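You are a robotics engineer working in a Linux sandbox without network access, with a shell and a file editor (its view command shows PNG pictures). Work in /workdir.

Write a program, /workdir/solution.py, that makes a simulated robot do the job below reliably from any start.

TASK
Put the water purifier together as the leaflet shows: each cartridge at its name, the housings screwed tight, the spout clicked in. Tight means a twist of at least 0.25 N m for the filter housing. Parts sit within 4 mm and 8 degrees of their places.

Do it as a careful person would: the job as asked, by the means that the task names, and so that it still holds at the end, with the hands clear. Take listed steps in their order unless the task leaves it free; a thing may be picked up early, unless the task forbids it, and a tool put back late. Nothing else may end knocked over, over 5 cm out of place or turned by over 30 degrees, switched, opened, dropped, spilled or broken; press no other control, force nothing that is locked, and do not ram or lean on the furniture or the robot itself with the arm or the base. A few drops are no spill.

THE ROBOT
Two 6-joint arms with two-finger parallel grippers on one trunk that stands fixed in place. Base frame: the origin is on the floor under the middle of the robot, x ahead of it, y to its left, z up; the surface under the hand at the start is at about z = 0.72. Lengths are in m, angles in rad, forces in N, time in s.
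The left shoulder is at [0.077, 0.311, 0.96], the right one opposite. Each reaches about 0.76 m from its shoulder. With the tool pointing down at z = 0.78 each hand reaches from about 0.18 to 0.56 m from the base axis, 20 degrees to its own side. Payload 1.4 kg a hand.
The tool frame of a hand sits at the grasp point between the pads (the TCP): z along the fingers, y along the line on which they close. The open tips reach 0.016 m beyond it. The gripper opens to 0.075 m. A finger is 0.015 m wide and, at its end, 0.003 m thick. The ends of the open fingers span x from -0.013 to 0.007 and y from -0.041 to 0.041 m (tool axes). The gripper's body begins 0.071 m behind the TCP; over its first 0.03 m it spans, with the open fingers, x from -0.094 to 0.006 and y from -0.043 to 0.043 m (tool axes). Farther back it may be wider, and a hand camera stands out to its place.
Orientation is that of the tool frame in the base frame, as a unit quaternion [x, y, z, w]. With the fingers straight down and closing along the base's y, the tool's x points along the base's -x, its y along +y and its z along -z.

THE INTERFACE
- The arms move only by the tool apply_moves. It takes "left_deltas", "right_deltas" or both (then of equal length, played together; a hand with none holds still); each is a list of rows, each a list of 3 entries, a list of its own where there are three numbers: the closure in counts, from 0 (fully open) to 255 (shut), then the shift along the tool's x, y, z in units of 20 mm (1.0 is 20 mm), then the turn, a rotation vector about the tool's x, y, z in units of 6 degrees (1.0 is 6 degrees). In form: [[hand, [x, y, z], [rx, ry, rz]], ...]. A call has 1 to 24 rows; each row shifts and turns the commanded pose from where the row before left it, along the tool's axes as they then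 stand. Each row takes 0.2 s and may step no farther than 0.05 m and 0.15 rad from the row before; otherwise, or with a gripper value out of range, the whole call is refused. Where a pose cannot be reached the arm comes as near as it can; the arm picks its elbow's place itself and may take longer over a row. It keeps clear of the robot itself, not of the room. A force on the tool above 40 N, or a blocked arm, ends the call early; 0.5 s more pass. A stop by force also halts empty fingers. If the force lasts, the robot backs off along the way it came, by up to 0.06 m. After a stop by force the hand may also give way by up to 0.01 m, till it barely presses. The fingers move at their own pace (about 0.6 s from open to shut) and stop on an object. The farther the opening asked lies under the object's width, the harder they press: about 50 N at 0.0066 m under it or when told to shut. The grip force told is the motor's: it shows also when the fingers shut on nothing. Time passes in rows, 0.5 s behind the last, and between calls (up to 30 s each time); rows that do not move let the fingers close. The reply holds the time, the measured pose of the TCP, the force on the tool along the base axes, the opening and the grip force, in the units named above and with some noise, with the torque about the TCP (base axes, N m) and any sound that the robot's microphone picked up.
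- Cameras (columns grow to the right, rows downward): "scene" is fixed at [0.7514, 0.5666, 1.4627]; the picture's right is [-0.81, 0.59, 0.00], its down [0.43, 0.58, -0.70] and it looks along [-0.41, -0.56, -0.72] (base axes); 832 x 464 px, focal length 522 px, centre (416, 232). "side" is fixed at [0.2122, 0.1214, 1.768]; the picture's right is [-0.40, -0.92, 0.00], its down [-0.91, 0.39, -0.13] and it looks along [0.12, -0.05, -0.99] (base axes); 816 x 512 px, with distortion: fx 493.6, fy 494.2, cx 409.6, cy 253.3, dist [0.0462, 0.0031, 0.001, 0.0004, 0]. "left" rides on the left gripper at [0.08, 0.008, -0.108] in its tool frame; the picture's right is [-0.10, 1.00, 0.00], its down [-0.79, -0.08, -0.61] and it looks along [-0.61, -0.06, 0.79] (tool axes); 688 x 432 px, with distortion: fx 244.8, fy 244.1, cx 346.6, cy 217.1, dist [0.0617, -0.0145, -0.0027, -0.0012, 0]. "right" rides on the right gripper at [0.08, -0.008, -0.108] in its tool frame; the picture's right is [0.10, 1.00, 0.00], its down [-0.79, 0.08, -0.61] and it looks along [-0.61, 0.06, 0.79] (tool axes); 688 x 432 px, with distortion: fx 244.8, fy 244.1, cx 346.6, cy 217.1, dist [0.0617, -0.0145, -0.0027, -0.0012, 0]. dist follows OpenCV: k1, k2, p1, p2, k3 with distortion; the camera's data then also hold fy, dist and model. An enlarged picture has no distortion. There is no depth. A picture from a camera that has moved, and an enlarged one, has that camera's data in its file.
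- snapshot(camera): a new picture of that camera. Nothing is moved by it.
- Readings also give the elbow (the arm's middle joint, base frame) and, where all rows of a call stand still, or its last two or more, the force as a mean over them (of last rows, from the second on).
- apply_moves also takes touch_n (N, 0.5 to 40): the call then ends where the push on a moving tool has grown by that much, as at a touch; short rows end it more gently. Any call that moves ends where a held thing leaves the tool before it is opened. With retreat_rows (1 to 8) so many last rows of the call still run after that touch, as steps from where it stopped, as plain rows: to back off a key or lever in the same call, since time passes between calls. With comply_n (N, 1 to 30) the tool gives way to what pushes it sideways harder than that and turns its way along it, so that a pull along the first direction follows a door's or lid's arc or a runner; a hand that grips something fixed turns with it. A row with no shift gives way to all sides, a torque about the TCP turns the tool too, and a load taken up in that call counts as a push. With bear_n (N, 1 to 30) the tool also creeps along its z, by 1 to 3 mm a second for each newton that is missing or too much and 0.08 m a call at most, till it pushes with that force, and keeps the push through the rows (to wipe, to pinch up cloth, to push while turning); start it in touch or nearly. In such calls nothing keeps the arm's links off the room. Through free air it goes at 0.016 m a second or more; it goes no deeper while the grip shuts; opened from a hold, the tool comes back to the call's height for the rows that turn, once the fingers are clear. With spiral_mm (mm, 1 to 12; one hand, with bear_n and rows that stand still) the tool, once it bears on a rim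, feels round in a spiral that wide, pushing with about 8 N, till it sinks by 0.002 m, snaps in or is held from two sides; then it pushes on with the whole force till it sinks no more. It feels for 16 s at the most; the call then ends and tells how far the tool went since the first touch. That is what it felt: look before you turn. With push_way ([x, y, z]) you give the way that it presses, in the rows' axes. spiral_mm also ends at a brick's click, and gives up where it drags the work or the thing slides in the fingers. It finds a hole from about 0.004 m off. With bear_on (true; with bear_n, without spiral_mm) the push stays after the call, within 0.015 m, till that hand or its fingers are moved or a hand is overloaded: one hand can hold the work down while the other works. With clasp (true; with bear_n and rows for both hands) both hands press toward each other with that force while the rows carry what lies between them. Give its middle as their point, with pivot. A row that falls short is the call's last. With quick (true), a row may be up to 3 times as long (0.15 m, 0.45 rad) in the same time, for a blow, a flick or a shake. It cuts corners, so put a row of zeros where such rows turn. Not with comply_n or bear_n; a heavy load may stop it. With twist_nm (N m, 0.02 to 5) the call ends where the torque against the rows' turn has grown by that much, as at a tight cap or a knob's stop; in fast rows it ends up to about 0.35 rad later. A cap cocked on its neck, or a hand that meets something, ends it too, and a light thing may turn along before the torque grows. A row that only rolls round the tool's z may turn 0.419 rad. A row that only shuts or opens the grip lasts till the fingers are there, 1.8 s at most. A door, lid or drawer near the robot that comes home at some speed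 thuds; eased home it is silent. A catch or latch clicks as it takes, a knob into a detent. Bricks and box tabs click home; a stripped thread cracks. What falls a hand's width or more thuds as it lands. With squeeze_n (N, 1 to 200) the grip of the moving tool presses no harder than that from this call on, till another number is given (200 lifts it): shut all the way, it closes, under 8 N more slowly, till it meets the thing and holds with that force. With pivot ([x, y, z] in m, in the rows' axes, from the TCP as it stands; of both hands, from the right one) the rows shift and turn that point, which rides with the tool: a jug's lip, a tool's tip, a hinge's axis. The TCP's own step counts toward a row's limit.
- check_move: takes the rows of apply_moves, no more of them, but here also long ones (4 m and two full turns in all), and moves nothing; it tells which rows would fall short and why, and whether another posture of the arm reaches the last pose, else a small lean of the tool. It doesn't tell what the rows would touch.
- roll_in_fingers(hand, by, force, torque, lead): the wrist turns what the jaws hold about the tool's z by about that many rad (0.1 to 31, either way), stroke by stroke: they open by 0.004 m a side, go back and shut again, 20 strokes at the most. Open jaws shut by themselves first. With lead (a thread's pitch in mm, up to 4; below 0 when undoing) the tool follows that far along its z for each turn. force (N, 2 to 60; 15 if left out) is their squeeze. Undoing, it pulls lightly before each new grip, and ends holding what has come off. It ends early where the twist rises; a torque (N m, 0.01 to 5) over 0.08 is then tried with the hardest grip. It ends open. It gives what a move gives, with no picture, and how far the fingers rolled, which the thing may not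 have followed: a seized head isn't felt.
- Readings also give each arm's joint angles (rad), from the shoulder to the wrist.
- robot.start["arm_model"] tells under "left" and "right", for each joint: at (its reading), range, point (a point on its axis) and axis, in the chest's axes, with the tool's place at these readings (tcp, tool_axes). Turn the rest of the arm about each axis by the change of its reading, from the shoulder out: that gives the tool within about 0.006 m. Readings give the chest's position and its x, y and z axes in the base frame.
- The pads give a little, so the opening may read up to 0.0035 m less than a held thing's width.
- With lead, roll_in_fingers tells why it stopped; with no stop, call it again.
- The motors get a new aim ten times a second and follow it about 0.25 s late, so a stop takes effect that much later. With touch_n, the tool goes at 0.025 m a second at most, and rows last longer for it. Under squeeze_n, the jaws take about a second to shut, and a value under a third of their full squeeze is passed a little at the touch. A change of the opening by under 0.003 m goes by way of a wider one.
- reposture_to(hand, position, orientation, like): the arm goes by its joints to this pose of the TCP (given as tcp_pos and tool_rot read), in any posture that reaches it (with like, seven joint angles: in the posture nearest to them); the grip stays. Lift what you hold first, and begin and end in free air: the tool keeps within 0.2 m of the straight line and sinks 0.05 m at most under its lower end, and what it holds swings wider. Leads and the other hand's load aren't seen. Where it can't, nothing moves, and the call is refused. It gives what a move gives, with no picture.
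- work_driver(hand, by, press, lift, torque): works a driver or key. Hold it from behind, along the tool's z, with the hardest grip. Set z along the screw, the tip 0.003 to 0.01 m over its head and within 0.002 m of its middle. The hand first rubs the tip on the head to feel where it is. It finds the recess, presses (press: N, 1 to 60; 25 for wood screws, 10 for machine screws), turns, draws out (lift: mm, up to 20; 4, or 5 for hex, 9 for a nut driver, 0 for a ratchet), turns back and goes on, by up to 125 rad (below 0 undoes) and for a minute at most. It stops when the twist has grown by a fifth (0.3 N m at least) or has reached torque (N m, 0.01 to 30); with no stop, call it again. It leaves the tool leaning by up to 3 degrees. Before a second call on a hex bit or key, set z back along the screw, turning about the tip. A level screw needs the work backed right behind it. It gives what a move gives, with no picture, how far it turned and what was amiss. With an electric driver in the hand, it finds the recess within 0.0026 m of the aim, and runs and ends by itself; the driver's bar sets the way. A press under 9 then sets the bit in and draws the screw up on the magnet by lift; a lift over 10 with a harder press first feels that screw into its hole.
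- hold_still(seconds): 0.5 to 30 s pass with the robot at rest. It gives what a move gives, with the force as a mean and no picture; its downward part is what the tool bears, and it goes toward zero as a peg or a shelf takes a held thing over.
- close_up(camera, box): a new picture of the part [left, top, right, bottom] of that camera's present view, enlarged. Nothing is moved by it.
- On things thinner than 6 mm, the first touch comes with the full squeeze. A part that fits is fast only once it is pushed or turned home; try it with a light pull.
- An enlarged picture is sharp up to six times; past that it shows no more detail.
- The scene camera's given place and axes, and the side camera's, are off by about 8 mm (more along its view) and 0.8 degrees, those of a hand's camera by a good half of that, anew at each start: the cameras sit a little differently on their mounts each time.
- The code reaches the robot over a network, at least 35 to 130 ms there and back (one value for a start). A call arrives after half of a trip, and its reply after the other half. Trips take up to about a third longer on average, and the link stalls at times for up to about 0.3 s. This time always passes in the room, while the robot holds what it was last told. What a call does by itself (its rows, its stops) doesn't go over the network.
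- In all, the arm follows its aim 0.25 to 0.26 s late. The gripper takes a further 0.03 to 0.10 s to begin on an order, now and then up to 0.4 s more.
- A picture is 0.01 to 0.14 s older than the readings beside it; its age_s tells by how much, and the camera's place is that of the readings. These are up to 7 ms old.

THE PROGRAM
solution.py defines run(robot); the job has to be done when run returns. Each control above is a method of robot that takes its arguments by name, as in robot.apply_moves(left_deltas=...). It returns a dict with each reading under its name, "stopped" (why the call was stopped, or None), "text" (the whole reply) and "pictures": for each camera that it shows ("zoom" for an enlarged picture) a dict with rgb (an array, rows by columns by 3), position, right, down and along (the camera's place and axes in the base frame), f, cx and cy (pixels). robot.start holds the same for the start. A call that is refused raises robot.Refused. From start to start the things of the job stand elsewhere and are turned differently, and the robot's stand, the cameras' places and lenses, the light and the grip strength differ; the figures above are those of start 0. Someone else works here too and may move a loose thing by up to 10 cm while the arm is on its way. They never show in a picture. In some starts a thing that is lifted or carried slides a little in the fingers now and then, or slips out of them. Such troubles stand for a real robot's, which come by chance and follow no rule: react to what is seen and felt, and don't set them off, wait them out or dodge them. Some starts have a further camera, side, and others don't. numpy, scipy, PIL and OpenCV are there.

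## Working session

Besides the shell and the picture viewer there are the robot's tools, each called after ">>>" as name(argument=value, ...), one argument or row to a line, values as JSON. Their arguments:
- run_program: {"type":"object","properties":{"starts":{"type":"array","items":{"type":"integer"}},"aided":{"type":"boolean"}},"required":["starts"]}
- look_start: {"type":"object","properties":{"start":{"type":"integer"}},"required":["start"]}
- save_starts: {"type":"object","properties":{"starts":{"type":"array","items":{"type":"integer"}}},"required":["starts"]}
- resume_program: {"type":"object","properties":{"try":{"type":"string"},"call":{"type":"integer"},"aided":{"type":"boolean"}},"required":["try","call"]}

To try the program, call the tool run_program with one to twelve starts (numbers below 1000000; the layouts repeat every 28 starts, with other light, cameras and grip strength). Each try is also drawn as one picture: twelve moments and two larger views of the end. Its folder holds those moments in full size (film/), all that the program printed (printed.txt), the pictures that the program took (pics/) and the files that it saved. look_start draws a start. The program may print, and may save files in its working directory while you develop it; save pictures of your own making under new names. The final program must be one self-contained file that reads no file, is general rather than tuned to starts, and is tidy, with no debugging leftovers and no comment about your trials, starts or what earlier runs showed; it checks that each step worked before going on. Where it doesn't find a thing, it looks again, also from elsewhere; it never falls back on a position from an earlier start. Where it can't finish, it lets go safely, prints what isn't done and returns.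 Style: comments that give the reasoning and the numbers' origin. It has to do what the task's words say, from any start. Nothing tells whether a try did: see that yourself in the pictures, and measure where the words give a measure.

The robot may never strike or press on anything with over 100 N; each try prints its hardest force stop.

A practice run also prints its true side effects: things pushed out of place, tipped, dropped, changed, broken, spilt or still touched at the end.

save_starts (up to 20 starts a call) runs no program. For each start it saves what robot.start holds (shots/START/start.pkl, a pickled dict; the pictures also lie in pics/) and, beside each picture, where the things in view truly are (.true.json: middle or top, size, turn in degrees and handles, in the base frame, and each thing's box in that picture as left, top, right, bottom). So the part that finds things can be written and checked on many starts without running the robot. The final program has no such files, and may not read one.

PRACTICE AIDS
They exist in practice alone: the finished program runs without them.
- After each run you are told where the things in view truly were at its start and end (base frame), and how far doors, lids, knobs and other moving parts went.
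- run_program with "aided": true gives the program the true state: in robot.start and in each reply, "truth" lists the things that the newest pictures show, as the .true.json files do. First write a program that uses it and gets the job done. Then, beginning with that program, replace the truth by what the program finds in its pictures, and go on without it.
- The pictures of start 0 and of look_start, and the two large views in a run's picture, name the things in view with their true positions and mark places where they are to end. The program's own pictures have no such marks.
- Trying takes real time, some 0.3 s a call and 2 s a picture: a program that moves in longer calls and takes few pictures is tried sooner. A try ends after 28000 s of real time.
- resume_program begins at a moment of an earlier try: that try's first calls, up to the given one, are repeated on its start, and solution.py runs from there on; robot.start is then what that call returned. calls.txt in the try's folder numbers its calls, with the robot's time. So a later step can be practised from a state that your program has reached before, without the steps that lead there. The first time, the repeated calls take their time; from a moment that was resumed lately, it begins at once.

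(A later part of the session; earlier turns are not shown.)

```bash
cd /workdir; cat src/88_fit.py src/89_turn.py
```

```text
# ---------------------------------------------------------------- fitting the parts

# Heights of the fitted parts' feet over the table, from fits to pictures. A housing comes to rest
# on the start of its thread and goes down 7 mm in three turns.
RING_SEAT, CARTRIDGE_SEAT, PLUG_SEAT, SPOUT_SEAT = 0.03, 0.031, 0.1195, 0.032
THREAD_START, HOUSING_SEAT = 0.042, 0.035


def at_height(seat, height):
    return pose(seat[:3, :3], [*seat[:2, 3], height])


class Fitter(Porter):
    """Puts parts on and into the base. Seats and entries are poses on the thing that takes the part."""

    def align(self, arm, part, anchor, entry, height, tolerance, top):
        """Hold the part this high over an entry of the anchor. Each picture shows both, up to top
        over the part's foot, so the arm's own errors drop out."""
        for _ in range(8):
            place = self.where(anchor) @ entry
            self.settle(arm, self.over(part, place, height), part.in_hand[:3, 3], Z, 0.7 * tolerance)
            seen = self.look(arm, about_place(place, 0.034, -0.005, height + top), [part, anchor])
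            if anchor not in seen and not self.look(arm, None, [anchor]):
                raise Trouble(f"the {anchor.name} is not where it was")
            off = self.offset(part, self.where(anchor) @ entry)
            note("ALIGN", part.name, off * 1e3, np.degrees(self.where(part)[:2, 2]), len(seen))
            if length(off[:2]) < tolerance and abs(off[2] - height) < 0.0022:
                return
        if length(off[:2]) > 2 * tolerance + 0.0005:
            raise Trouble(f"the {part.name} does not come to rest over its place")

    def push(self, arm, part, place, depth, **options):
        """Aim the held part this far below a pose; returns how deep it got. The joints are soft
        (0.35 N a mm), so a part that meets a rim is pressed with a few newtons only."""
        self.glide(arm, self.over(part, place, -depth), 0.003, **options)
        note("PUSH", part.name, depth, self.offset(part, place) * 1e3, np.array(arm.reading("wrist_force")))
        return -self.offset(part, place)[2]

    def insert(self, arm, part, anchor, entry, depth, tolerance, top):
        """Push the held part home, depth below the entry. The camera is least sure of how far away
        the part is, so after it has met the rim twice, try a little nearer and farther."""
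        for aside in (0, 0, 0.0012, -0.0012, 0.0024, -0.0024):
            towards = unit(self.tool(arm)[:3, 0] * [1, 1, 0])
            aim = shifted(entry, aside * towards @ self.where(anchor)[:3, :3])
            self.align(arm, part, anchor, aim, 0.003, tolerance, top)
            place = self.where(anchor) @ aim
            if self.push(arm, part, place, 0.008) > 0.004:
                for force in (None, -4 * Z):
                    if self.push(arm, part, place, depth + 0.001, force=force) > depth - 0.0025:
                        return
            self.glide(arm, self.over(part, place, 0.004), 0.004)
        raise Trouble(f"the {part.name} does not go in")

    def find_at(self, part, seat, arm=None):
        """Look for a part at a seat: with this arm where it is, then from above until the part is
        seen to sit there. Its mark tells what was found."""
        views, part.mark = [], None
        while len(views) < 3 and not (part.mark and self.sits(part, seat)):
            points = corners(part.shape, self.base.mark.pose @ seat, 0.015)
            view = self.picture(arm, points) if arm and not views else self.peer(points, views)
            views.append(view)
            if self.observe(view, self.base):
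                self.chart.solve()
            place = self.base.mark.pose @ seat
            if part.mark:
                self.observe(view, part)
            else:
                share, mark, fits = self.examine([view], part, part.rivals(place) if part.shape is RING else [place])
                if share > part.shape.plain - 0.06 - 0.04 * len(views):
                    part.mark = mark
                    self.chart.add(view, mark, fits[0][1])
            self.chart.solve()
            view.forget()

    def release(self, arm, part, seat):
        self.let_go(arm, part, self.base.mark.pose @ seat)
        self.find_at(part, seat, arm)

    def sits(self, part, seat):
        """The task allows 4 mm and 8 degrees. A plug has up to 2.8 mm of play, with its cartridge's."""
        off = inverse(self.base.mark.pose @ seat) @ part.mark.pose
        note("SITS", part.name, off[:3, 3] * 1e3, np.degrees(off[:2, 2]))
        return length(off[:2, 3]) < (0.0035 if part.shape is PLUG else 0.0025) and abs(off[2, 3]) < 0.0025 and off[2, 2] > 0.9976

    def put_ring(self, rings, seat):
        """The ring has 0.6 mm of play and wedges when pushed, so it is let fall from just over the rim."""
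        rim = at_height(seat, BASE.neck_top)
        arm, part = self.fetch(rings, [(0, shifted(rim, Z * 0.002))], 0.025)
        self.align(arm, part, self.base, rim, 0.003, 0.0003, 0.012)
        self.release(arm, part, seat)

    def put_cartridge(self, cartridges, seat):
        arm, part = self.fetch(cartridges, [(0, seat)], 0.04)
        self.insert(arm, part, self.base, at_height(seat, BASE.peg_top), BASE.peg_top - CARTRIDGE_SEAT, 0.0006, 0.04)
        arm.relax()
        self.release(arm, part, seat)

    def put_plug(self, plugs, seat):
        """The plug is aimed at the cartridge's own top, which has 1.4 mm of play on the base."""
        arm, part = self.fetch(plugs, [(0, seat)], 0.03)
        host = min(self.cartridges, key=lambda one: length((one.seat - seat)[:2, 3]))
        host.mark = resting(host.shape, self.where(host), 0.002, 0.0003)
        try:
            top = host.shape.height
            self.insert(arm, part, host, pose(at=Z * top), CARTRIDGE_SEAT + top - PLUG_SEAT, 0.0004, 0.03)
            host.seat = inverse(self.base.mark.pose) @ host.mark.pose
        finally:
            host.mark = None
        arm.relax()
        self.release(arm, part, seat)

    def put_housing(self, housings, seat):
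        """First over the plug, where there is 5 mm of play, then exactly over the neck."""
        rim, above = at_height(seat, BASE.neck_top), PLUG_SEAT + PLUG.height + 0.011
        arm, part = self.fetch(housings, [(0, at_height(seat, 0.04))], above - 0.04)
        self.settle(arm, self.over(part, self.base.mark.pose @ rim, above - BASE.neck_top), part.in_hand[:3, 3], Z, 0.001)
        self.check_held(arm, part)
        self.settle(arm, self.over(part, self.base.mark.pose @ rim, above - BASE.neck_top), part.in_hand[:3, 3], Z, 0.001)
        for height in (0.07, 0.012):
            if self.push(arm, part, self.base.mark.pose @ rim, -height) < -height - 0.008:
                raise Trouble("the housing does not go over its cartridge")
        self.align(arm, part, self.base, rim, 0.004, 0.0008, 0.14)
        self.push(arm, part, self.base.mark.pose @ rim, 0.01)
        arm.relax()
        self.release(arm, part, seat)

    def put_spout(self, spouts, seat):
        """It swivels in its socket, so it may go in turned if the hand cannot hold it square."""
        seats = [(abs(yaw), seat @ pose(about_z(yaw))) for yaw in np.radians(np.arange(-180, 180, 15))]
        arm, part = self.fetch(spouts, seats, 0.04)
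        self.link.heard = ""
        self.insert(arm, part, self.base, at_height(seat, BASE.socket_top), BASE.socket_top - SPOUT_SEAT, 0.0005, 0.1)
        place = self.base.mark.pose @ seat
        # With no snap heard, push harder, and then try it with a light pull.
        for force in (4, 10):
            if "snap" not in self.link.heard:
                self.push(arm, part, place, 0.001, force=-force * Z)
        if "snap" not in self.link.heard and self.push(arm, part, place, -0.009) < -0.004:
            raise Trouble("the spout does not click in")
        arm.relax()
        self.release(arm, part, seat @ pose(about_z(self.yaw_on_base(part))))

    def yaw_on_base(self, part):
        return heading((inverse(self.base.mark.pose) @ self.where(part))[:3, 0])

    def install(self, parts, seat, put):
        """Have one of these like parts put at the seat, and see it there."""
        lost = [part for part in self.missing() if part in parts]
        if lost:
            # It may have slipped into its place, where a survey does not look.
            self.find_at(lost[0], seat)
        for attempt in range(5):
            loose = [part for part in parts if part.mark or part.holder]
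            # A part that is in the hand, or amiss at the seat, has to be dealt with first.
            first = [part for part in loose if part.holder or length(self.offset(part, self.base.mark.pose @ seat)[:2]) < 0.04][:1]
            if first and first[0].mark and self.sits(first[0], seat):
                first[0].seat, first[0].mark = seat @ pose(about_z(self.yaw_on_base(first[0]))), None
                return
            if not first and (attempt or not loose):
                raise Trouble(f"the {parts[0].name} is not to be seen")
            if attempt < 4:
                put(first or loose, seat)
        raise Trouble(f"the {parts[0].name} does not sit right")


# ---------------------------------------------------------------- turning fitted parts

STEP = math.radians(10)


class Orbit:
    """The way of a hand round the axis of a fitted part, by one hold; spin 0 is the part's seat."""

    def __init__(self, job, arm, part, hold):
        self.job, self.arm, self.part, self.hold, self.spin = job, arm, part, hold, None
        self.seat = part.seat

    def tool(self, spin):
        return self.job.base.mark.pose @ self.seat @ pose(about_z(spin)) @ self.hold

    def enter(self, spin):
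        """Bring the open hand round the part."""
        job, self.spin = self.job, spin
        way = job.come_near(self.arm, self.part, self.tool(spin), 0.013)
        before = job.base.mark.pose
        if not job.look(self.arm, None, [job.base]) or length(job.offset(job.base, before)) > 0.012:
            raise Trouble("the base is not where it was")
        job.close_in(self.arm, self.tool(spin), way)

    def go(self, spin, pace, **options):
        spins = np.linspace(self.spin, spin, 2 + int(abs(spin - self.spin) / STEP))[1:]
        try:
            self.job.glide(self.arm, self.tool(spins), pace, **options)
        finally:
            self.spin = spin + difference(self.job.tool(self.arm), self.tool(spin))[2]

    def close(self, squeeze):
        if not self.job.close_on(self.arm, self.part, squeeze):
            raise Trouble(f"the fingers missed the {self.part.name}")

    def open(self):
        self.arm.relax()
        self.arm.set_opening(self.part.grip.width + 0.013)


class Turner(Fitter):
    """Screws the housings down and swivels the spout."""

    def longest_stroke(self, part):
        """The orbit that needs the fewest strokes with the least strain: its highest and lowest spin,
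        and the spin at which the hand comes and goes."""
        for self.brush in (0, 0.004):
            holding, coming, _ = self.table(part, self.where(part), SPINS, (0,), 0.013)
            choices = []
            for arm, hold, spin in zip(*np.nonzero(np.isfinite(coming))):
                costs = np.roll(holding[arm, hold], -spin)
                ahead, behind = (np.append(side < 2, False).argmin() for side in (costs[1:], costs[:0:-1]))
                strain = np.append(costs[:ahead + 1], costs[len(costs) - behind:]).mean() + part.grip.costs[hold]
                choices.append((12 / (ahead + behind + 0.01) + strain + abs(part.grip.leans[hold]) + 0.1 * coming[arm, hold, spin],
                                arm, hold, STEP * (spin + np.array([ahead, -behind, 0]))))
            if choices and min(choices)[0] < 12:
                cost, arm, hold, spins = min(choices)
                note("ORBIT", self.arms[arm].name, math.degrees(part.grip.leans[hold]), part.grip.costs[hold], np.degrees(spins), cost)
                return Orbit(self, self.arms[arm], part, part.grip.holds[hold]), *spins
        raise Trouble("no hand can turn the housing")

    def twist(self, arm):
        return arm.reading("torque")[2]

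    def stroke(self, orbit, end):
        """Turn clockwise, bearing down lightly, to the end or until it gets stiff. Returns whether it did.

        A squeeze of 30 N lets the pads slip at about 0.55 N m, before the base spins on the table.
        """
        part, spin, stiff = orbit.part, orbit.spin, False
        orbit.close(30)
        while spin > end + 0.03 and not stiff:
            # The thread has three turns; near their end the twist is felt after each short step.
            step = min(np.clip((2.9 - part.turns) * 2 * math.pi, 0.2, 1.35), spin - end)
            spin, part.turns = spin - step, part.turns + step / (2 * math.pi)
            orbit.go(spin, 0.02, force=-3 * Z, rest=1)
            note("turn", math.degrees(orbit.spin), np.array(orbit.arm.reading("torque")), np.array(orbit.arm.reading("wrist_force")), orbit.arm.opening)
            # A free housing reads up to 0.16 N m.
            stiff = self.twist(orbit.arm) > 0.28
        orbit.open()
        return stiff

    def is_tight(self, orbit):
        """Whether the housing stands 0.38 N m, half as much again as is asked. The joints' friction
        shows in the torque, so the same turn is first made with open fingers."""
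        orbit.go(orbit.spin - 0.08, 0.006)
        idle, start = self.twist(orbit.arm), orbit.spin
        orbit.close(45)
        for angle in (0.04, 0.06, 0.08, 0.1, 0.12, 0.14):
            orbit.go(start - angle, 0.006)
            tight = self.twist(orbit.arm) - idle > 0.38
            note("TIGHT?", angle, math.degrees(orbit.spin - start), idle, np.array(orbit.arm.reading("torque")), orbit.arm.opening)
            if tight:
                break
        orbit.open()
        return tight

    def tighten(self, seat):
        part = min(self.housings, key=lambda one: np.inf if one.seat is None else length((one.seat - seat)[:2, 3]))
        orbit, start, end, door = self.longest_stroke(part)
        orbit.enter(door)
        stiff, tight, most = False, False, part.turns + 4.2
        while not tight and part.turns < most:
            orbit.go(start, 0.02)
            tight = (stiff or part.turns > 3.25) and self.is_tight(orbit)
            if not tight:
                self.look(orbit.arm, None, [self.base])
                stiff = self.stroke(orbit, end)
                note("STROKE", part.turns * 360, stiff)
        orbit.go(door, 0.02)
        self.back_off(orbit.arm, part)
        if not tight:
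            raise Trouble("the housing does not get tight")
        part.seat = at_height(part.seat, HOUSING_SEAT)
        self.find_at(part, part.seat, orbit.arm)
        down, part.mark = part.mark and self.sits(part, part.seat), None
        if not down:
            raise Trouble("the housing is tight but not down on its seal")

    def swivel(self, seat):
        """Turn the spout until its arch points to the labels, within half of the 8 degrees allowed."""
        part = self.spout
        for _ in range(6):
            yaw = self.yaw_on_base(part)
            note("SPOUT YAW", math.degrees(yaw))
            if abs(yaw) < math.radians(4):
                return
            spins = np.linspace(0, -yaw, 2 + int(abs(yaw) / STEP))
            holding, coming, _ = self.table(part, self.where(part), pose(about_z(spins)), (0,), 0.013)
            costs = np.maximum.accumulate(holding, 2) + coming[..., :1] + coming + 8 * abs(spins + yaw)
            arm, hold, last = np.unravel_index(costs[..., 1:].argmin(), costs[..., 1:].shape)
            if costs[arm, hold, last + 1] == np.inf:
                break
            orbit = Orbit(self, self.arms[arm], part, part.grip.holds[hold])
            note("SWIVEL", orbit.arm.name, hold, np.degrees(spins[last + 1]))
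            orbit.enter(0)
            orbit.close(part.grip.squeeze)
            orbit.go(spins[last + 1], 0.008)
            part.seat = part.seat @ pose(about_z(orbit.spin))
            orbit.open()
            self.back_off(orbit.arm, part)
            self.find_at(part, part.seat, orbit.arm)
            if not part.mark or not self.sits(part, seat):
                raise Trouble("the spout is not in its socket")
            part.seat, part.mark = seat @ pose(about_z(self.yaw_on_base(part))), None
        raise Trouble("the spout cannot be turned to the front")
```

```bash
cd /workdir; cat src/80_eyes.py src/82_hands.py
```

```text
# ---------------------------------------------------------------- seeing

class Eyes:
    """Keeps track of where the base and the parts are."""

    def __init__(self, link):
        self.link, self.chart = link, Map()
        self.arms = [Arm(link, name) for name in SIDE]
        self.lenses = {arm: View(arm, link.readings["pictures"][arm.name]) for arm in self.arms}
        self.base = Part("base", BASE)
        self.rings = [Part("seal ring", RING, RING_GRIP, "red", floors=TABLE + np.array([0.002, 0.016, BASE.top]))
                      for _ in range(3)]
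        self.cartridges = [Part(name + " cartridge", CARTRIDGES[name], CARTRIDGE_GRIP, colour, (0, 90))
                           for name, colour in (("sediment", "white"), ("carbon", "black"), ("mineral", "green"))]
        self.plugs = [Part("end plug", PLUG, PLUG_GRIP, "yellow", (0, 53, 117, 180)) for _ in range(3)]
        self.housings = [Part("housing", HOUSING, HOUSING_GRIP, "blue", (0, 90.7)) for _ in range(3)]
        self.spout = Part("spout", STORED_SPOUT, SPOUT_GRIP, "chrome")
        self.parts = self.rings + self.cartridges + self.plugs + self.housings + [self.spout]
        self.fixtures, self.vacated, self.bare, self.tours = [], [], None, 0
        self.tried, self.shunned = [], []

    def tool(self, arm):
        return self.chart.tool(arm.side, arm.q)

    def where(self, part):
        if part.holder:
            return self.tool(part.holder) @ part.in_hand
        if part.mark:
            return part.mark.pose
        return None if part.seat is None else self.base.mark.pose @ part.seat

    def known(self, *but):
        """The things whose place is known, with their poses."""
        placed = [(part, self.where(part)) for part in [self.base] + self.parts if part not in but]
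        return [(part, at) for part, at in placed if at is not None]

    def picture(self, arm, points=None):
        """An enlarged picture that takes in these points of the room, or all but the lens's rim."""
        lens = self.lenses[arm]
        size, middle = lens.size * 0.884, lens.size * [0.5, 0.442]
        if points is not None:
            pixels = lens.pixels(carry(inverse(self.tool(arm) @ self.chart.on_hand(lens)), points))
            low, high = np.clip(pixels.min(0) - 12, 0, lens.size), np.clip(pixels.max(0) + 12, 0, lens.size)
            size = lens.size * np.clip(((high - low) / lens.size).max(), 0.22, 0.884)
            middle = np.clip((low + high) / 2, size / 2, lens.size - size / 2)
        box = [int(edge) for edge in (*(middle - size / 2), *(middle + size / 2))]
        view = View(arm, self.link.call("close_up", camera=arm.name, box=box)["pictures"]["zoom"])
        view.hide_hand(inverse(self.chart.on_hand(view)), 0.0015 if self.chart.fingers else 0.007)
        return view

    def screens(self, view, part, at):
        """What may hide a part that has this pose in the view's camera frame."""
        back, middle = inverse(self.chart.camera(view)), carry(at, part.shape.middle)
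        found = []
        for where, solids, bore in (screen for other, there in self.known(part) for screen in other.shape.screens(back @ there)):
            (radius, bottom, _), top = solids[0], solids[-1][2]
            centre = carry(where, Z * (bottom + top) / 2)
            wide = math.hypot(radius, (top - bottom) / 2) / length(centre) + (part.shape.reach + 0.02) / length(middle)
            if length(unit(centre) - unit(middle)) < 1.2 * wide:
                found.append((where, solids, bore))
        return found

    def sight(self, view, part, at, spread, slip=0.008, merit=lambda fit: fit.support):
        """Fit a part near the pose where it is expected in the camera frame, or return None."""
        shape, screens = part.shape, self.screens(view, part, at)
        pixel = shape.distance(inverse(at)[:3, 3]) / view.f

        def starts():
            yield view.vote(shape, at, 0.003, screens)
            slid = view.slide(shape, at, slip, screens)[0]
            # From coarse to fine, beginning at 4 mm, for when the part is also turned.
            rough = view.fit(shape, slid, spread, screens, np.geomspace(np.clip(0.004 / pixel, 4, 24), 4, 4))
            if rough:
                yield view.vote(shape, rough.pose, 0.002, screens)
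            if not rough or best is None or best.support > 0.5:
                yield view.vote(shape, best.pose if best and best.support > 0.65 else slid, 0.006, screens)

        best = None
        for start in starts():
            fit = view.fit(shape, start, spread, screens)
            if fit and fit.count >= 14 and (best is None or merit(fit) > merit(best)):
                best = fit
                if merit(fit) > shape.plain:
                    break
        return best if best and best.support > shape.plain - 0.2 else None

    def sight_mark(self, view, part, mark):
        at, spread = self.chart.expect(view, mark.pose, mark.spread + spread_of(0.03, 0.003))
        sighting = self.sight(view, part, at, spread, min(0.02, 2 * math.sqrt(spread[3, 3] + spread[4, 4])))
        note("observe", part.name, sighting and (round(sighting.support, 2), sighting.count), view=view,
             shape=part.shape, at=sighting.pose if sighting else at, screens=self.screens(view, part, at))
        return sighting

    def observe(self, view, part):
        """Add what the view shows of a thing that lies about; if it has moved, start it afresh."""
        mark = part.mark
        sighting = self.sight_mark(view, part, mark)
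        if sighting is None:
            return False
        at, spread = self.chart.expect(view, mark.pose, mark.spread)
        surprise = sighting.weighed(at, spread)[0]
        note("  surprise", round(surprise, 1), "shift", (sighting.pose[:3, 3] - at[:3, 3]) * 1e3)
        if surprise > 6:
            part.mark = resting(part.shape, mark.pose, 0.01)
        self.chart.add(view, part.mark, sighting)
        return True

    def observe_held(self, view, part):
        """One picture hardly tells a part's tilt from its distance, so the fit is weighed against the
        pose in which the pads took it, unless it has clearly slid or pivoted between them."""
        on_hand, pad = self.chart.on_hand(view), part.grip.pad
        into = both(on_hand[:3, :3].T) @ lever_effect(part.grasp[:3, 3] - pad)
        firm = into @ spread_of([0.012, 0.03, 0.02], [0.0018, 0.0015, 0.0018]) @ into.T
        loose = into @ spread_of([0.012, 0.15, 0.02], [0.005, 0.0015, 0.005]) @ into.T
        grasp, best = inverse(on_hand) @ part.grasp, None

        def merit(fit):
            return fit.support - min(0.15, 0.006 * fit.weighed(grasp, firm)[0] ** 2)

        pivoted = [pose(about_y(angle), pad) @ shifted(part.grasp, -pad) for angle in (0.12, -0.12, 0.25, -0.25)]
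        for guess in [part.in_hand] + pivoted:
            fit = self.sight(view, part, inverse(on_hand) @ guess, 2 * firm, merit=merit)
            if fit and (best is None or merit(fit) > merit(best)):
                best = fit
            if best and merit(best) > part.shape.plain - 0.15:
                break
        before = part.in_hand
        if best:
            surprise, at = best.weighed(grasp, firm)
            if surprise > 4:
                at = best.weighed(grasp, loose)[1]
                part.grasp = on_hand @ at
            part.in_hand = on_hand @ at
        note("held", part.name, best and (round(best.support, 2), best.count, round(surprise, 1),
             difference(part.in_hand, before) * 1e3), view=view,
             shape=part.shape, at=inverse(on_hand) @ part.in_hand, screens=self.screens(view, part, inverse(on_hand) @ part.in_hand))
        return best is not None

    def look(self, arm, points, things):
        """Take a picture of the points and bring these things up to date. Returns those seen."""
        view = self.picture(arm, points)
        seen = [part for part in things if part.holder and self.observe_held(view, part)]
        seen += [part for part in things if part.mark and self.observe(view, part)]
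        if view.sightings:
            self.chart.solve()
        view.forget()
        return seen


def resting(shape, at, doubt, floor_doubt=0.004):
    """A landmark for a thing that rests near this pose, the doubts (m) being how far off it may be."""
    if shape is BASE:
        return Landmark(upright(at[0, 3], at[1, 3], TABLE, heading(at[:3, 0])),
                        spread_of([0.0005, 0.0005, 0.2], [doubt, doubt, 0.0002]))
    if stands(at):
        return Landmark(at if shape is STORED_SPOUT else pose(swing(at[:3, 2], Z) @ at[:3, :3], at[:3, 3]),
                        spread_of([0.015, 0.015, 0.2], [doubt, doubt, floor_doubt]))
    return Landmark(at, spread_of(0.1, [doubt, doubt, floor_doubt]))


def stands(at):
    return bool(at[2, 2] > 0.996)


def widened(points, margin):
    return np.vstack([points + way * margin for way in np.vstack([np.eye(3), -np.eye(3)])])


def corners(shape, at, margin=0.0):
    """Points that span a shape."""
    balls = moved_balls(at, shape.balls())
    return widened(balls[:, :3], balls[:, 3:] + margin)
# ---------------------------------------------------------------- moving

def lookout(side, bearing, out, yaw):
    """A tool pose above everything on the table: bearing (degrees outwards) and distance from the
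    shoulder, and the hand's yaw. Far out the arm keeps this height only with the hand tilted."""
    swung = about_z(math.radians(bearing) * side)
    rot = swung @ about_y(-np.interp(out, [0.2, 0.3, 0.42], [0.05, 0.1, 0.26])) @ hand_axes(math.radians(yaw) * side)
    return pose(rot, shoulder(side) + swung @ [out, 0, 0.05])


PARKED = (25, 0.27, 0)
# Heights above which a hand clears the parts on the table, and a carried part the boards.
OVER_PARTS, OVER_BOARDS = TABLE + 0.16, TABLE + 0.065


class Hands(Eyes):
    """Takes the hands to things without touching others."""

    def obstacles(self, arm, *but, parked=False):
        """All that is in an arm's way; the other arm is where it is now, or where it parks."""
        blocks = self.fixtures + [one for part, at in self.known(*but) if part.holder is not arm
                                  for one in part.shape.blocks(at)]
        for other in self.arms:
            if other is not arm:
                q = self.chart.joints(other.side, lookout(other.side, *PARKED)) if parked else other.q
                centres, radii = arm_balls(other.side, q, WHOLE_HAND, self.chart)
                blocks += [block(pose(at=at), 0, 0, -radius, radius, radius) for at, radius in zip(centres, radii)]
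        return blocks

    def held_by(self, arm):
        return next((part for part in self.parts if part.holder is arm), None)

    def clearance(self, arm, q, on_tool, blocks):
        """Least gap for each of a stack of joint readings; the boards count as a floor."""
        centres, radii = arm_balls(arm.side, q, on_tool, self.chart)
        floor = np.full(len(radii), TABLE + 0.024)
        floor[:2 * len(FINGER_BALLS)] = floor[2 * len(FINGER_BALLS) + len(BODY_BALLS):] = TABLE
        least = np.minimum(gaps(centres, radii, blocks), centres[..., 2] - radii - floor).min(-1)
        # The robot keeps clear of itself by its motors' readings, not by where the hand truly is.
        return np.minimum(least, gaps(*arm_balls(arm.side, q, on_tool), TRUNK).min(-1))

    def travel(self, arm, goal, opening=None):
        """Go to a tool pose through free air: up, across, and down."""
        held = self.held_by(arm)
        on_tool = hand_balls(max(arm.opening, opening or 0))
        if held:
            on_tool = np.vstack([on_tool, moved_balls(held.in_hand, held.shape.balls())])
        clearance = functools.partial(self.clearance, arm, on_tool=on_tool, blocks=self.obstacles(arm))

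        def upwards(tool):
            balls = moved_balls(tool, on_tool)
            need = (OVER_BOARDS if held else OVER_PARTS) - (balls[:, 2] - balls[:, 3]).min()
            count = 1 + max(0, round(need / 0.03)) * (length((self.tool(arm) - goal)[:3, 3]) > 0.06)
            q = self.chart.joints(arm.side, shifted(tool, np.outer(np.arange(count) * 0.03, Z)))
            gap = clearance(q)
            free = (leeway(q) > 0.05) & (gap > min(gap[0], 0.015) - 0.003)
            return list(q[:1 + np.append(free[1:], False).argmin()])

        up, down = upwards(self.tool(arm)), upwards(goal)
        if leeway(down[0]) < 0:
            raise Trouble("a place is out of reach")
        way = up[1:] + find_way(clearance, up[-1], down[-1]) + down[-2::-1]
        note("travel", arm.name, len(up), len(way), len(down), goal[:3, 3])
        if opening is not None:
            arm.ask_opening(opening)
        arm.follow(way)

    def park(self, arm):
        goal = lookout(arm.side, *PARKED)
        if length((self.tool(arm) - goal)[:3, 3]) > 0.06:
            self.travel(arm, goal)

    def make_room(self, arm):
        for other in self.arms:
            if other is not arm:
                self.park(other)

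    def glide(self, arm, goals, pace=0.012, **options):
        """Go to a tool pose, or through a stack of them, along straight lines."""
        tools = [self.tool(arm)]
        for goal in np.reshape(goals, (-1, 4, 4)):
            start, step = tools[-1], difference(goal, tools[-1])
            count = 1 + int(max(length(step[3:]) / 0.02, length(step[:3]) / 0.12))
            tools += [nudged(start, step * (k + 1) / count) for k in range(count)]
        path = self.chart.joints(arm.side, np.array(tools[1:]))
        if leeway(path).min() < min(-0.1, leeway(arm.q)) or (path < LOW).any() or (path > HIGH).any():
            raise Trouble("a place is out of reach")
        arm.follow(list(path), pace, **options)

    def settle(self, arm, goal, point, way, tolerance):
        """Bring a point of the tool exactly to where the goal pose has it."""
        if length(difference(goal, self.tool(arm))[3:]) > 0.004:
            self.glide(arm, goal, 0.006)
        before = carry(self.tool(arm), point) - carry(goal, point)
        calls = len(self.link.robot.log)
        arm.settle(self.chart.joints(arm.side, goal), point, way, tolerance)
        note("settle", before * 1e3, "->", (carry(self.tool(arm), point) - carry(goal, point)) * 1e3,
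             np.degrees(difference(self.tool(arm), goal)[:3]), len(self.link.robot.log) - calls)

    def over(self, part, place, height=0.0):
        """The tool pose that has the held part on the axis of this pose, and this high above it."""
        now = self.where(part)
        return pose(swing(now[:3, 2], place[:3, 2]) @ now[:3, :3], place[:3, 3] + Z * height) @ inverse(part.in_hand)
```

```bash
cd /workdir; cat src/87_carry.py src/90_job.py; cat tools/nt.sh; cat tools/harness.py
```

```text
# ---------------------------------------------------------------- carrying

def about_place(at, radius, *heights):
    """Points around the axis of a pose."""
    return carry(at, np.vstack([circle(radius, height, 1)[0] for height in heights]))


class Porter(Planner):
    """Picks parts up, brings them to their places and sets them down."""

    def go_to_work(self, arm, tool, opening=None):
        self.tried = [(arm, self.chart.joints(arm.side, tool))]
        self.make_room(arm)
        self.travel(arm, tool, opening)
        arm.resync()

    def come_near(self, arm, part, tool, spare=0.016):
        """Bring the open hand to its stand-off from a tool pose at the part; returns the shift."""
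        at = self.where(part)
        way = self.approaches(arm, part, at, tool[None])[1][0]
        if self.strain(arm, part, at, tool[None], (0, way / 2), spare + 0.004)[0] == np.inf:
            spare = 0.009
        self.go_to_work(arm, shifted(tool, way), part.grip.width + spare)
        return way

    def close_in(self, arm, tool, way):
        self.glide(arm, shifted(tool, unit(way) * 0.012))
        self.glide(arm, tool, 0.004)
        self.settle(arm, tool, np.zeros(3), unit(way), 0.001)

    def grips(self, arm, part):
        """The pads give, so the opening reads up to 0.0035 m less than the width."""
        return abs(arm.opening - part.grip.width + 0.001) < 0.0035

    def close_on(self, arm, part, squeeze):
        """Returns whether the fingers have the part; if not, they open again."""
        arm.set_opening(0, squeeze)
        note("gripped", part.name, arm.opening, arm.reading("finger_force"))
        if self.grips(arm, part):
            return True
        # Too wide, they have met a flange or a board under the place; too narrow, they were above it.
        part.trim = np.clip(part.trim + math.copysign(0.0015, arm.opening - part.grip.width), -0.003, 0.003)
        arm.set_opening(min(max(arm.opening, part.grip.width) + 0.012, FULL_OPENING))
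        return False

    def inspect(self, arm, part):
        """Look at a loose part from close by. Returns whether it lies as was thought."""
        before = part.mark.pose
        rivals, axis = part.rivals(before), 1 if part is self.spout else 2
        view = self.picture(arm, np.vstack([corners(part.shape, at, 0.03) for at in [before] + rivals[::4]]))
        rivals = [at for at in rivals if at[:3, axis] @ before[:3, axis] < 0.95]
        if rivals:
            share, mark, _ = self.examine([view], part, rivals)
            if share > max(part.shape.plain - 0.1, self.examine([view], part, [before])[0] + 0.08):
                part.mark = mark
        seen = self.observe(view, part)
        view.forget()
        if not seen:
            part.mark = None
            raise Trouble(f"the {part.name} is not where it was")
        self.chart.solve()
        return length(self.offset(part, before)) < 0.012 and length((part.mark.pose - before)[:3, axis]) < 0.2

    def offset(self, part, place):
        return (self.where(part) - place)[:3, 3]

    def lift(self, arm, part, least=0.0):
        """Take the held part straight up, off whatever it stands in or over."""
        at = self.where(part)
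        tops = [where[2, 3] + other.shape.height for other, where in self.known(part, self.base)
                if length(self.offset(part, where)[:2]) < 0.015]
        rise = max(least, max(tops + [TABLE + BASE.peg_top]) + 0.01 - at[2, 3] if stands(at) else 0)
        if rise > 0:
            self.glide(arm, shifted(self.tool(arm), Z * rise))

    def pick(self, plan):
        """Grasp a part as planned and lift it, unless it lies otherwise or the fingers miss it."""
        arm, part = plan.arm, plan.part
        way = self.come_near(arm, part, part.mark.pose @ plan.take)
        if not self.inspect(arm, part):
            return
        at = part.mark.pose
        self.close_in(arm, shifted(at @ plan.take, Z * part.trim), way)
        if not self.close_on(arm, part, part.grip.squeeze):
            self.shunned += self.tried
            part.mark = resting(part.shape, at, 0.005)
            self.back_off(arm, part)
            return
        in_hand = inverse(self.tool(arm)) @ at @ plan.turned
        # The pads have pushed the part to the middle, and turned all but the thin ring square to them.
        pinch = Z * carry(part.grip.holds[plan.hold], part.grip.pad)[2]
        square = np.eye(3) if part.shape is RING else swing(in_hand[:3, 2], unit(in_hand[:3, 2] * [1, 0, 1]))
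        part.in_hand = pose(square @ in_hand[:3, :3], carry(in_hand, pinch) * [1, 0, 1]) @ pose(at=-pinch)
        part.holder, part.hold, part.origin, part.grasp, part.mark = arm, plan.hold, at, part.in_hand, None
        if part is self.spout:
            part.shape = SPOUT_FOOT
        elif stands(at) and part.shape is not RING:
            self.vacated.append((*at[:2, 3], part.shape.radius + 0.012))
        self.lift(arm, part, LIFT)

    def let_go(self, arm, part, at):
        """Open the hand and take it away from a part that rests at this pose."""
        arm.set_opening(part.grip.width + 0.011)
        if part is self.spout:
            part.shape = STORED_SPOUT if at is part.origin else SPOUT
        part.holder, part.mark = None, resting(part.shape, at, 0.003)
        self.back_off(arm, part)

    def back_off(self, arm, part):
        tool = self.tool(arm)
        self.glide(arm, shifted(tool, self.approaches(arm, part, self.where(part), tool[None])[1][0]), 0.01)

    def set_down(self, arm, part, place, put):
        self.go_to_work(arm, shifted(put, Z * LIFT))
        self.look(arm, corners(part.shape, self.where(part), 0.02), [part])
        self.glide(arm, self.over(part, place, 0.016), 0.008)
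        # A board may lie under it: the soft joints make up for its 0.008 m.
        self.glide(arm, self.over(part, place, -0.003), 0.003)
        note("set down", part.name, (self.where(part) - place)[:3, 3] * 1e3, np.array(arm.reading("wrist_force")))
        arm.relax()
        self.let_go(arm, part, self.where(part))

    def base_moved(self, arm):
        """Check on the base: from where the hand is, and if it does not show there, from above."""
        before, views = self.base.mark.pose, []
        seen = self.look(arm, None, [self.base])
        while not seen and len(views) < 2:
            views.append(self.peer(about_place(before, 0.2, 0), views))
            seen = self.find_base(views[-1:])
        for view in views:
            view.forget()
        if not seen:
            raise Trouble("the base is not where it was")
        step = difference(self.base.mark.pose, before)
        return length(step[3:]) > 0.015 or length(step[:3]) > 0.1

    def check_held(self, arm, part):
        top = min(part.shape.height, 0.1)
        for margin in (0.012, 0.035):
            if self.look(arm, about_place(self.where(part), part.shape.radius + margin, -margin, top + margin), [part]):
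                return
        raise Trouble(f"the {part.name} has slipped in the fingers")

    def fetch(self, parts, seats, rise):
        """Get one of these like parts into a hand, by rise over one of the seats, which are pairs of
        an extra cost and a pose on the base. Returns the arm and the part."""
        for _ in range(10):
            held = [part for part in parts if part.holder]
            goals = [(extra, self.base.mark.pose @ seat) for extra, seat in seats]
            plan = self.plan(held or parts, goals, rise)
            arm, part, hover = plan.arm, plan.part, shifted(plan.put, Z * rise)
            if not held:
                self.pick(plan)
            if part.holder and not plan.to_goal:
                self.set_down(arm, part, plan.place, plan.put)
            elif part.holder:
                self.go_to_work(arm, hover)
                if not self.base_moved(arm):
                    if length((self.tool(arm) - hover)[:3, 3]) > 0.025:
                        self.go_to_work(arm, hover)
                    self.check_held(arm, part)
                    return arm, part
        raise Trouble(f"the {parts[0].name} does not get to its place")


# ---------------------------------------------------------------- the job

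class Job(Turner):
    def steps(self):
        """The leaflet's steps; within each, the neck that is hardest to reach comes first."""
        def reach(neck):
            return min(length(carry(self.base.mark.pose, [*BASE.necks[neck], 0]) - shoulder(side)) for side in SIDE.values())

        necks = sorted(range(3), key=reach, reverse=True) if self.base.mark else range(3)
        steps = []
        for height, put in ((RING_SEAT, self.put_ring), (CARTRIDGE_SEAT, self.put_cartridge),
                            (PLUG_SEAT, self.put_plug), (THREAD_START, self.put_housing)):
            for neck in necks:
                # The labels read sediment, carbon, mineral, towards the socket.
                parts = {RING_SEAT: self.rings, CARTRIDGE_SEAT: self.cartridges[neck:neck + 1],
                         PLUG_SEAT: self.plugs, THREAD_START: self.housings}[height]
                seat = upright(*BASE.necks[neck], height)
                steps.append((f"fit the {parts[0].name} at neck {neck + 1}", self.install, parts, seat, put))
                if parts is self.housings:
                    steps.append((f"tighten the housing at neck {neck + 1}", self.tighten, seat))
        seat = upright(*BASE.socket, SPOUT_SEAT)
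        return steps + [("click the spout in", self.install, [self.spout], seat, self.put_spout),
                        ("turn the spout to the front", self.swivel, seat)]

    def free_hands(self):
        """Set down what the hands still hold, and open them. The spout cannot stand, so it is kept."""
        for arm in self.arms:
            part = self.held_by(arm)
            if part and not self.grips(arm, part):
                part.holder = None
            elif part:
                self.lift(arm, part)
                if part is not self.spout:
                    plan = self.plan([part])
                    self.set_down(arm, part, plan.place, plan.put)
            if not self.held_by(arm) and arm.closure == 255:
                arm.relax()
                arm.set_opening(arm.opening + 0.013)

    def persist(self, step, *arguments):
        """Do a step; after a mishap, free the hands, take stock if need be, and try it another way."""
        self.tried, self.shunned = [], []
        for attempt in range(5):
            try:
                if attempt:
                    self.free_hands()
                    if (self.missing() or attempt > 1) and not self.spout.holder:
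                        self.survey()
                return step(*arguments)
            except Trouble as trouble:
                print(f"Mishap: {trouble}.")
                note("TROUBLE", str(trouble))
                self.shunned += self.tried
        raise Trouble("five attempts have failed")

    def put_spout_back(self):
        arm, part = self.spout.holder, self.spout
        if arm:
            self.travel(arm, part.origin @ pose(at=Z * LIFT) @ inverse(part.in_hand))
            self.push(arm, part, part.origin, 0.001)
            self.let_go(arm, part, part.origin)

    def leave(self):
        for step in (self.free_hands, self.put_spout_back, *(functools.partial(self.park, arm) for arm in self.arms)):
            try:
                step()
            except Trouble as trouble:
                print(f"While clearing away: {trouble}.")

    def work(self):
        to_do = self.steps()
        try:
            self.persist(self.survey)
            to_do = self.steps()
            while to_do:
                note("=====", to_do[0][0], self.link.readings["time_s"])
                self.persist(*to_do[0][1:])
                to_do.pop(0)
        except Trouble as trouble:
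            print(f"Giving up: {trouble}.")
        self.leave()
        print("Not done: " + "; ".join(step[0] for step in to_do) + "." if to_do else "The purifier is put together.")


def run(robot):
    Job(Link(robot)).work()
#!/bin/sh
# notes of a run between two call numbers
awk -v a=$2 -v b=$3 '$1+0>=a && $1+0<=b' /workdir/runs/$1/notes.txt | cut -c1-${4:-170}
# ---- development harness (not part of the final program)
import pickle as _pk, time as _tm, io as _io, os as _os
np.set_printoptions(precision=2,suppress=True,linewidth=200)
def _strip(r):
    r=dict(r)
    if r.get('pictures'): r['pictures']={k:{a:b for a,b in c.items() if a!='rgb'} for k,c in r['pictures'].items()}
    return r
_REC=[None]; _NOTES=[]; _FITS=[]
class Rec:
    def __init__(s,robot,skip=0):
        s._r=robot; s.start=robot.start; s.Refused=robot.Refused; s.log=[None]*skip+[dict(n=skip,name='start',res=_strip(robot.start))]; s.t0=_tm.time(); _REC[0]=s
    def __getattr__(s,name):
        if name.startswith('_'): raise AttributeError(name)
        def f(**k):
            t=_tm.time()
            try: r=getattr(s._r,name)(**k)
            except s.Refused as e:
                s.log.append(dict(n=len(s.log),name=name,args=k,refused=str(e))); raise
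            s.log.append(dict(n=len(s.log),name=name,args=k,res=_strip(r),wall=_tm.time()-t,t=t-s.t0))
            if r.get('stopped'): note('STOPPED',name,r['stopped'])
            if 'heard' in r.get('text','') or 'sound' in r.get('text',''): note('SOUND',[l for l in r['text'].split('\n') if 'heard' in l or 'sound' in l])
            return r
        return f
    def save(s):
        _pk.dump(s.log,open('log.pkl','wb')); _pk.dump(_FITS,open('fits.pkl','wb')); note('wall',round(_tm.time()-s.t0),'robot',round(sum(l.get('wall',0) for l in s.log if l)))
        open('notes.txt','w').write('\n'.join(_NOTES)+'\n')
def _fmt(a):
    if isinstance(a,(tuple,list)): return '('+' '.join(map(_fmt,a))+')'
    if isinstance(a,(float,np.floating)): return '%.4g'%a
    if isinstance(a,np.ndarray): return np.array2string(a,precision=3 if abs(a).max(initial=0)<1 else 1,suppress_small=True).replace('\n','')
    return str(a)
def note(*a,view=None,shape=None,at=None,screens=()):
    n=len(_REC[0].log)-1 if _REC[0] else 0
    _NOTES.append('%d '%n+' '.join(map(_fmt,a)))
    if not _REC[0]: print(_NOTES[-1])
    if view is not None and _REC[0]:
        if not hasattr(view,'dbg'): view.dbg=view.rgb[...,::-1].copy(); view.dbgn=n
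        own,px,ac,st=view.outline(shape,at,screens); _FITS.append((n,_NOTES[-1],at))
        if len(px):
            off,ok=view.find_edges(px,ac,st,2); ok&=abs(off)<1.2
            for p,k in zip(px,ok): cv2.circle(view.dbg,tuple((p*8).round().astype(int).tolist()),8,(0,255,0) if k else (255,0,255),-1,cv2.LINE_AA,3)
        cv2.imwrite('fit_%04d.jpg'%view.dbgn,view.dbg)
def _named(): return {k:v for k,v in globals().items() if isinstance(v,type) and v.__module__==Rec.__module__ or isinstance(v,(Lathe,Base,Grip))}|{'C'+k:v for k,v in CARTRIDGES.items()}
def checkpoint(job,name):
    names={id(v):k for k,v in _named().items()}; link=job.link
    class P(_pk.Pickler):
        def persistent_id(s,o):
            if o is link: return 'LINK'
            if isinstance(o,np.ndarray) and o.size>50000: return 'NONE'
            return names.get(id(o))
    n=len(_REC[0].log)-1
    with open('ck_%s.pkl'%name,'wb') as f: P(f).dump((job,n))
    note('CHECKPOINT',name,n)
def restore(path,robot):
    link=Link(robot); named=_named()|{'LINK':link,'NONE':None}
    class U(_pk.Unpickler):
        def persistent_load(s,k): return named[k]
    job,n=U(open(path,'rb')).load(); link.robot=Rec(robot,n) if hasattr(robot,'apply_moves') else robot
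    return job
```

```bash
cd /workdir; for s in 0 1 2 3 4 5 7 8 10 12; do echo "== $s"; grep -E "TROUBLE|=====|STOPPED|SOUND|CAP|CRASH" runs/028_start$s/notes.txt | cut -c1-130; done
```

```text
== 0
24 ===== housing 74.6
66 ===== tighten 134.6
155 ===== spout 348.1
271 SOUND (heard: snap)
291 SOUND (heard: pop)
465 TROUBLE the spout does not go in
527 TROUBLE the base is not where it was
550 TROUBLE the base is not where it was
724 TROUBLE the spout does not go in
724 CAP
== 1
22 ===== cart 2 73.9
79 ===== housing 168.9
131 TROUBLE the housing is not where it was
194 ===== spout 385.1
255 SOUND (heard: snap)
259 ===== swivel 462.4
== 2
36 ===== cart 1 110.9
84 ===== plug 189.4
84 TROUBLE no hand can take the end plug to its place
84 TROUBLE no hand can take the end plug to its place
124 CRASH Traceback (most recent call last):
== 3
25 ===== cart 2 79.5
54 ===== plug 122.7
54 TROUBLE no hand can take the end plug to its place
54 TROUBLE no hand can take the end plug to its place
90 CRASH Traceback (most recent call last):
== 4
25 ===== cart 2 85
57 ===== plug 133.8
88 CRASH Traceback (most recent call last):
== 5
23 ===== housing 70.8
59 ===== tighten 133.8
142 ===== spout 332.1
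250 TROUBLE the spout does not go in
267 SOUND (heard: snap)
271 ===== swivel 482.6
280 SOUND (heard: pop)
== 7
25 ===== cart 2 76.2
55 TROUBLE the mineral cartridge has slipped in the fingers
66 TROUBLE the mineral cartridge is not where it was
143 ===== plug 316.9
155 CRASH Traceback (most recent call last):
== 8
27 ===== housing 98.1
108 ===== housing 237.4
167 ===== spout 339.9
290 SOUND (heard: snap)
294 ===== swivel 488.6
== 10
26 ===== cart 2 92.3
84 ===== housing 192.2
131 ===== housing 286.9
185 ===== spout 383.7
265 SOUND (heard: snap)
269 ===== swivel 491.4
272 TROUBLE the base is not where it was
275 TROUBLE the base is not where it was
312 SOUND (heard: pop)
== 12
27 ===== cart 0 91.7
46 STOPPED apply_moves stopped in row 2 (left hand): the force on the tool passed its limit at 40 N (the readings are from after t
48 TROUBLE stopped in row 2 (left hand): the force on the tool passed its limit at 40 N (the readings are from after the stop); th
96 ===== housing 211.3
143 ===== housing 296.6
221 ===== spout 438
222 STOPPED apply_moves stopped in row 4 (right hand): the held thing left the tool; the commanded pose is now the measured one
224 TROUBLE stopped in row 4 (right hand): the held thing left the tool; the commanded pose is now the measured one
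259 SOUND (heard: snap)
268 ===== swivel 506.8
```

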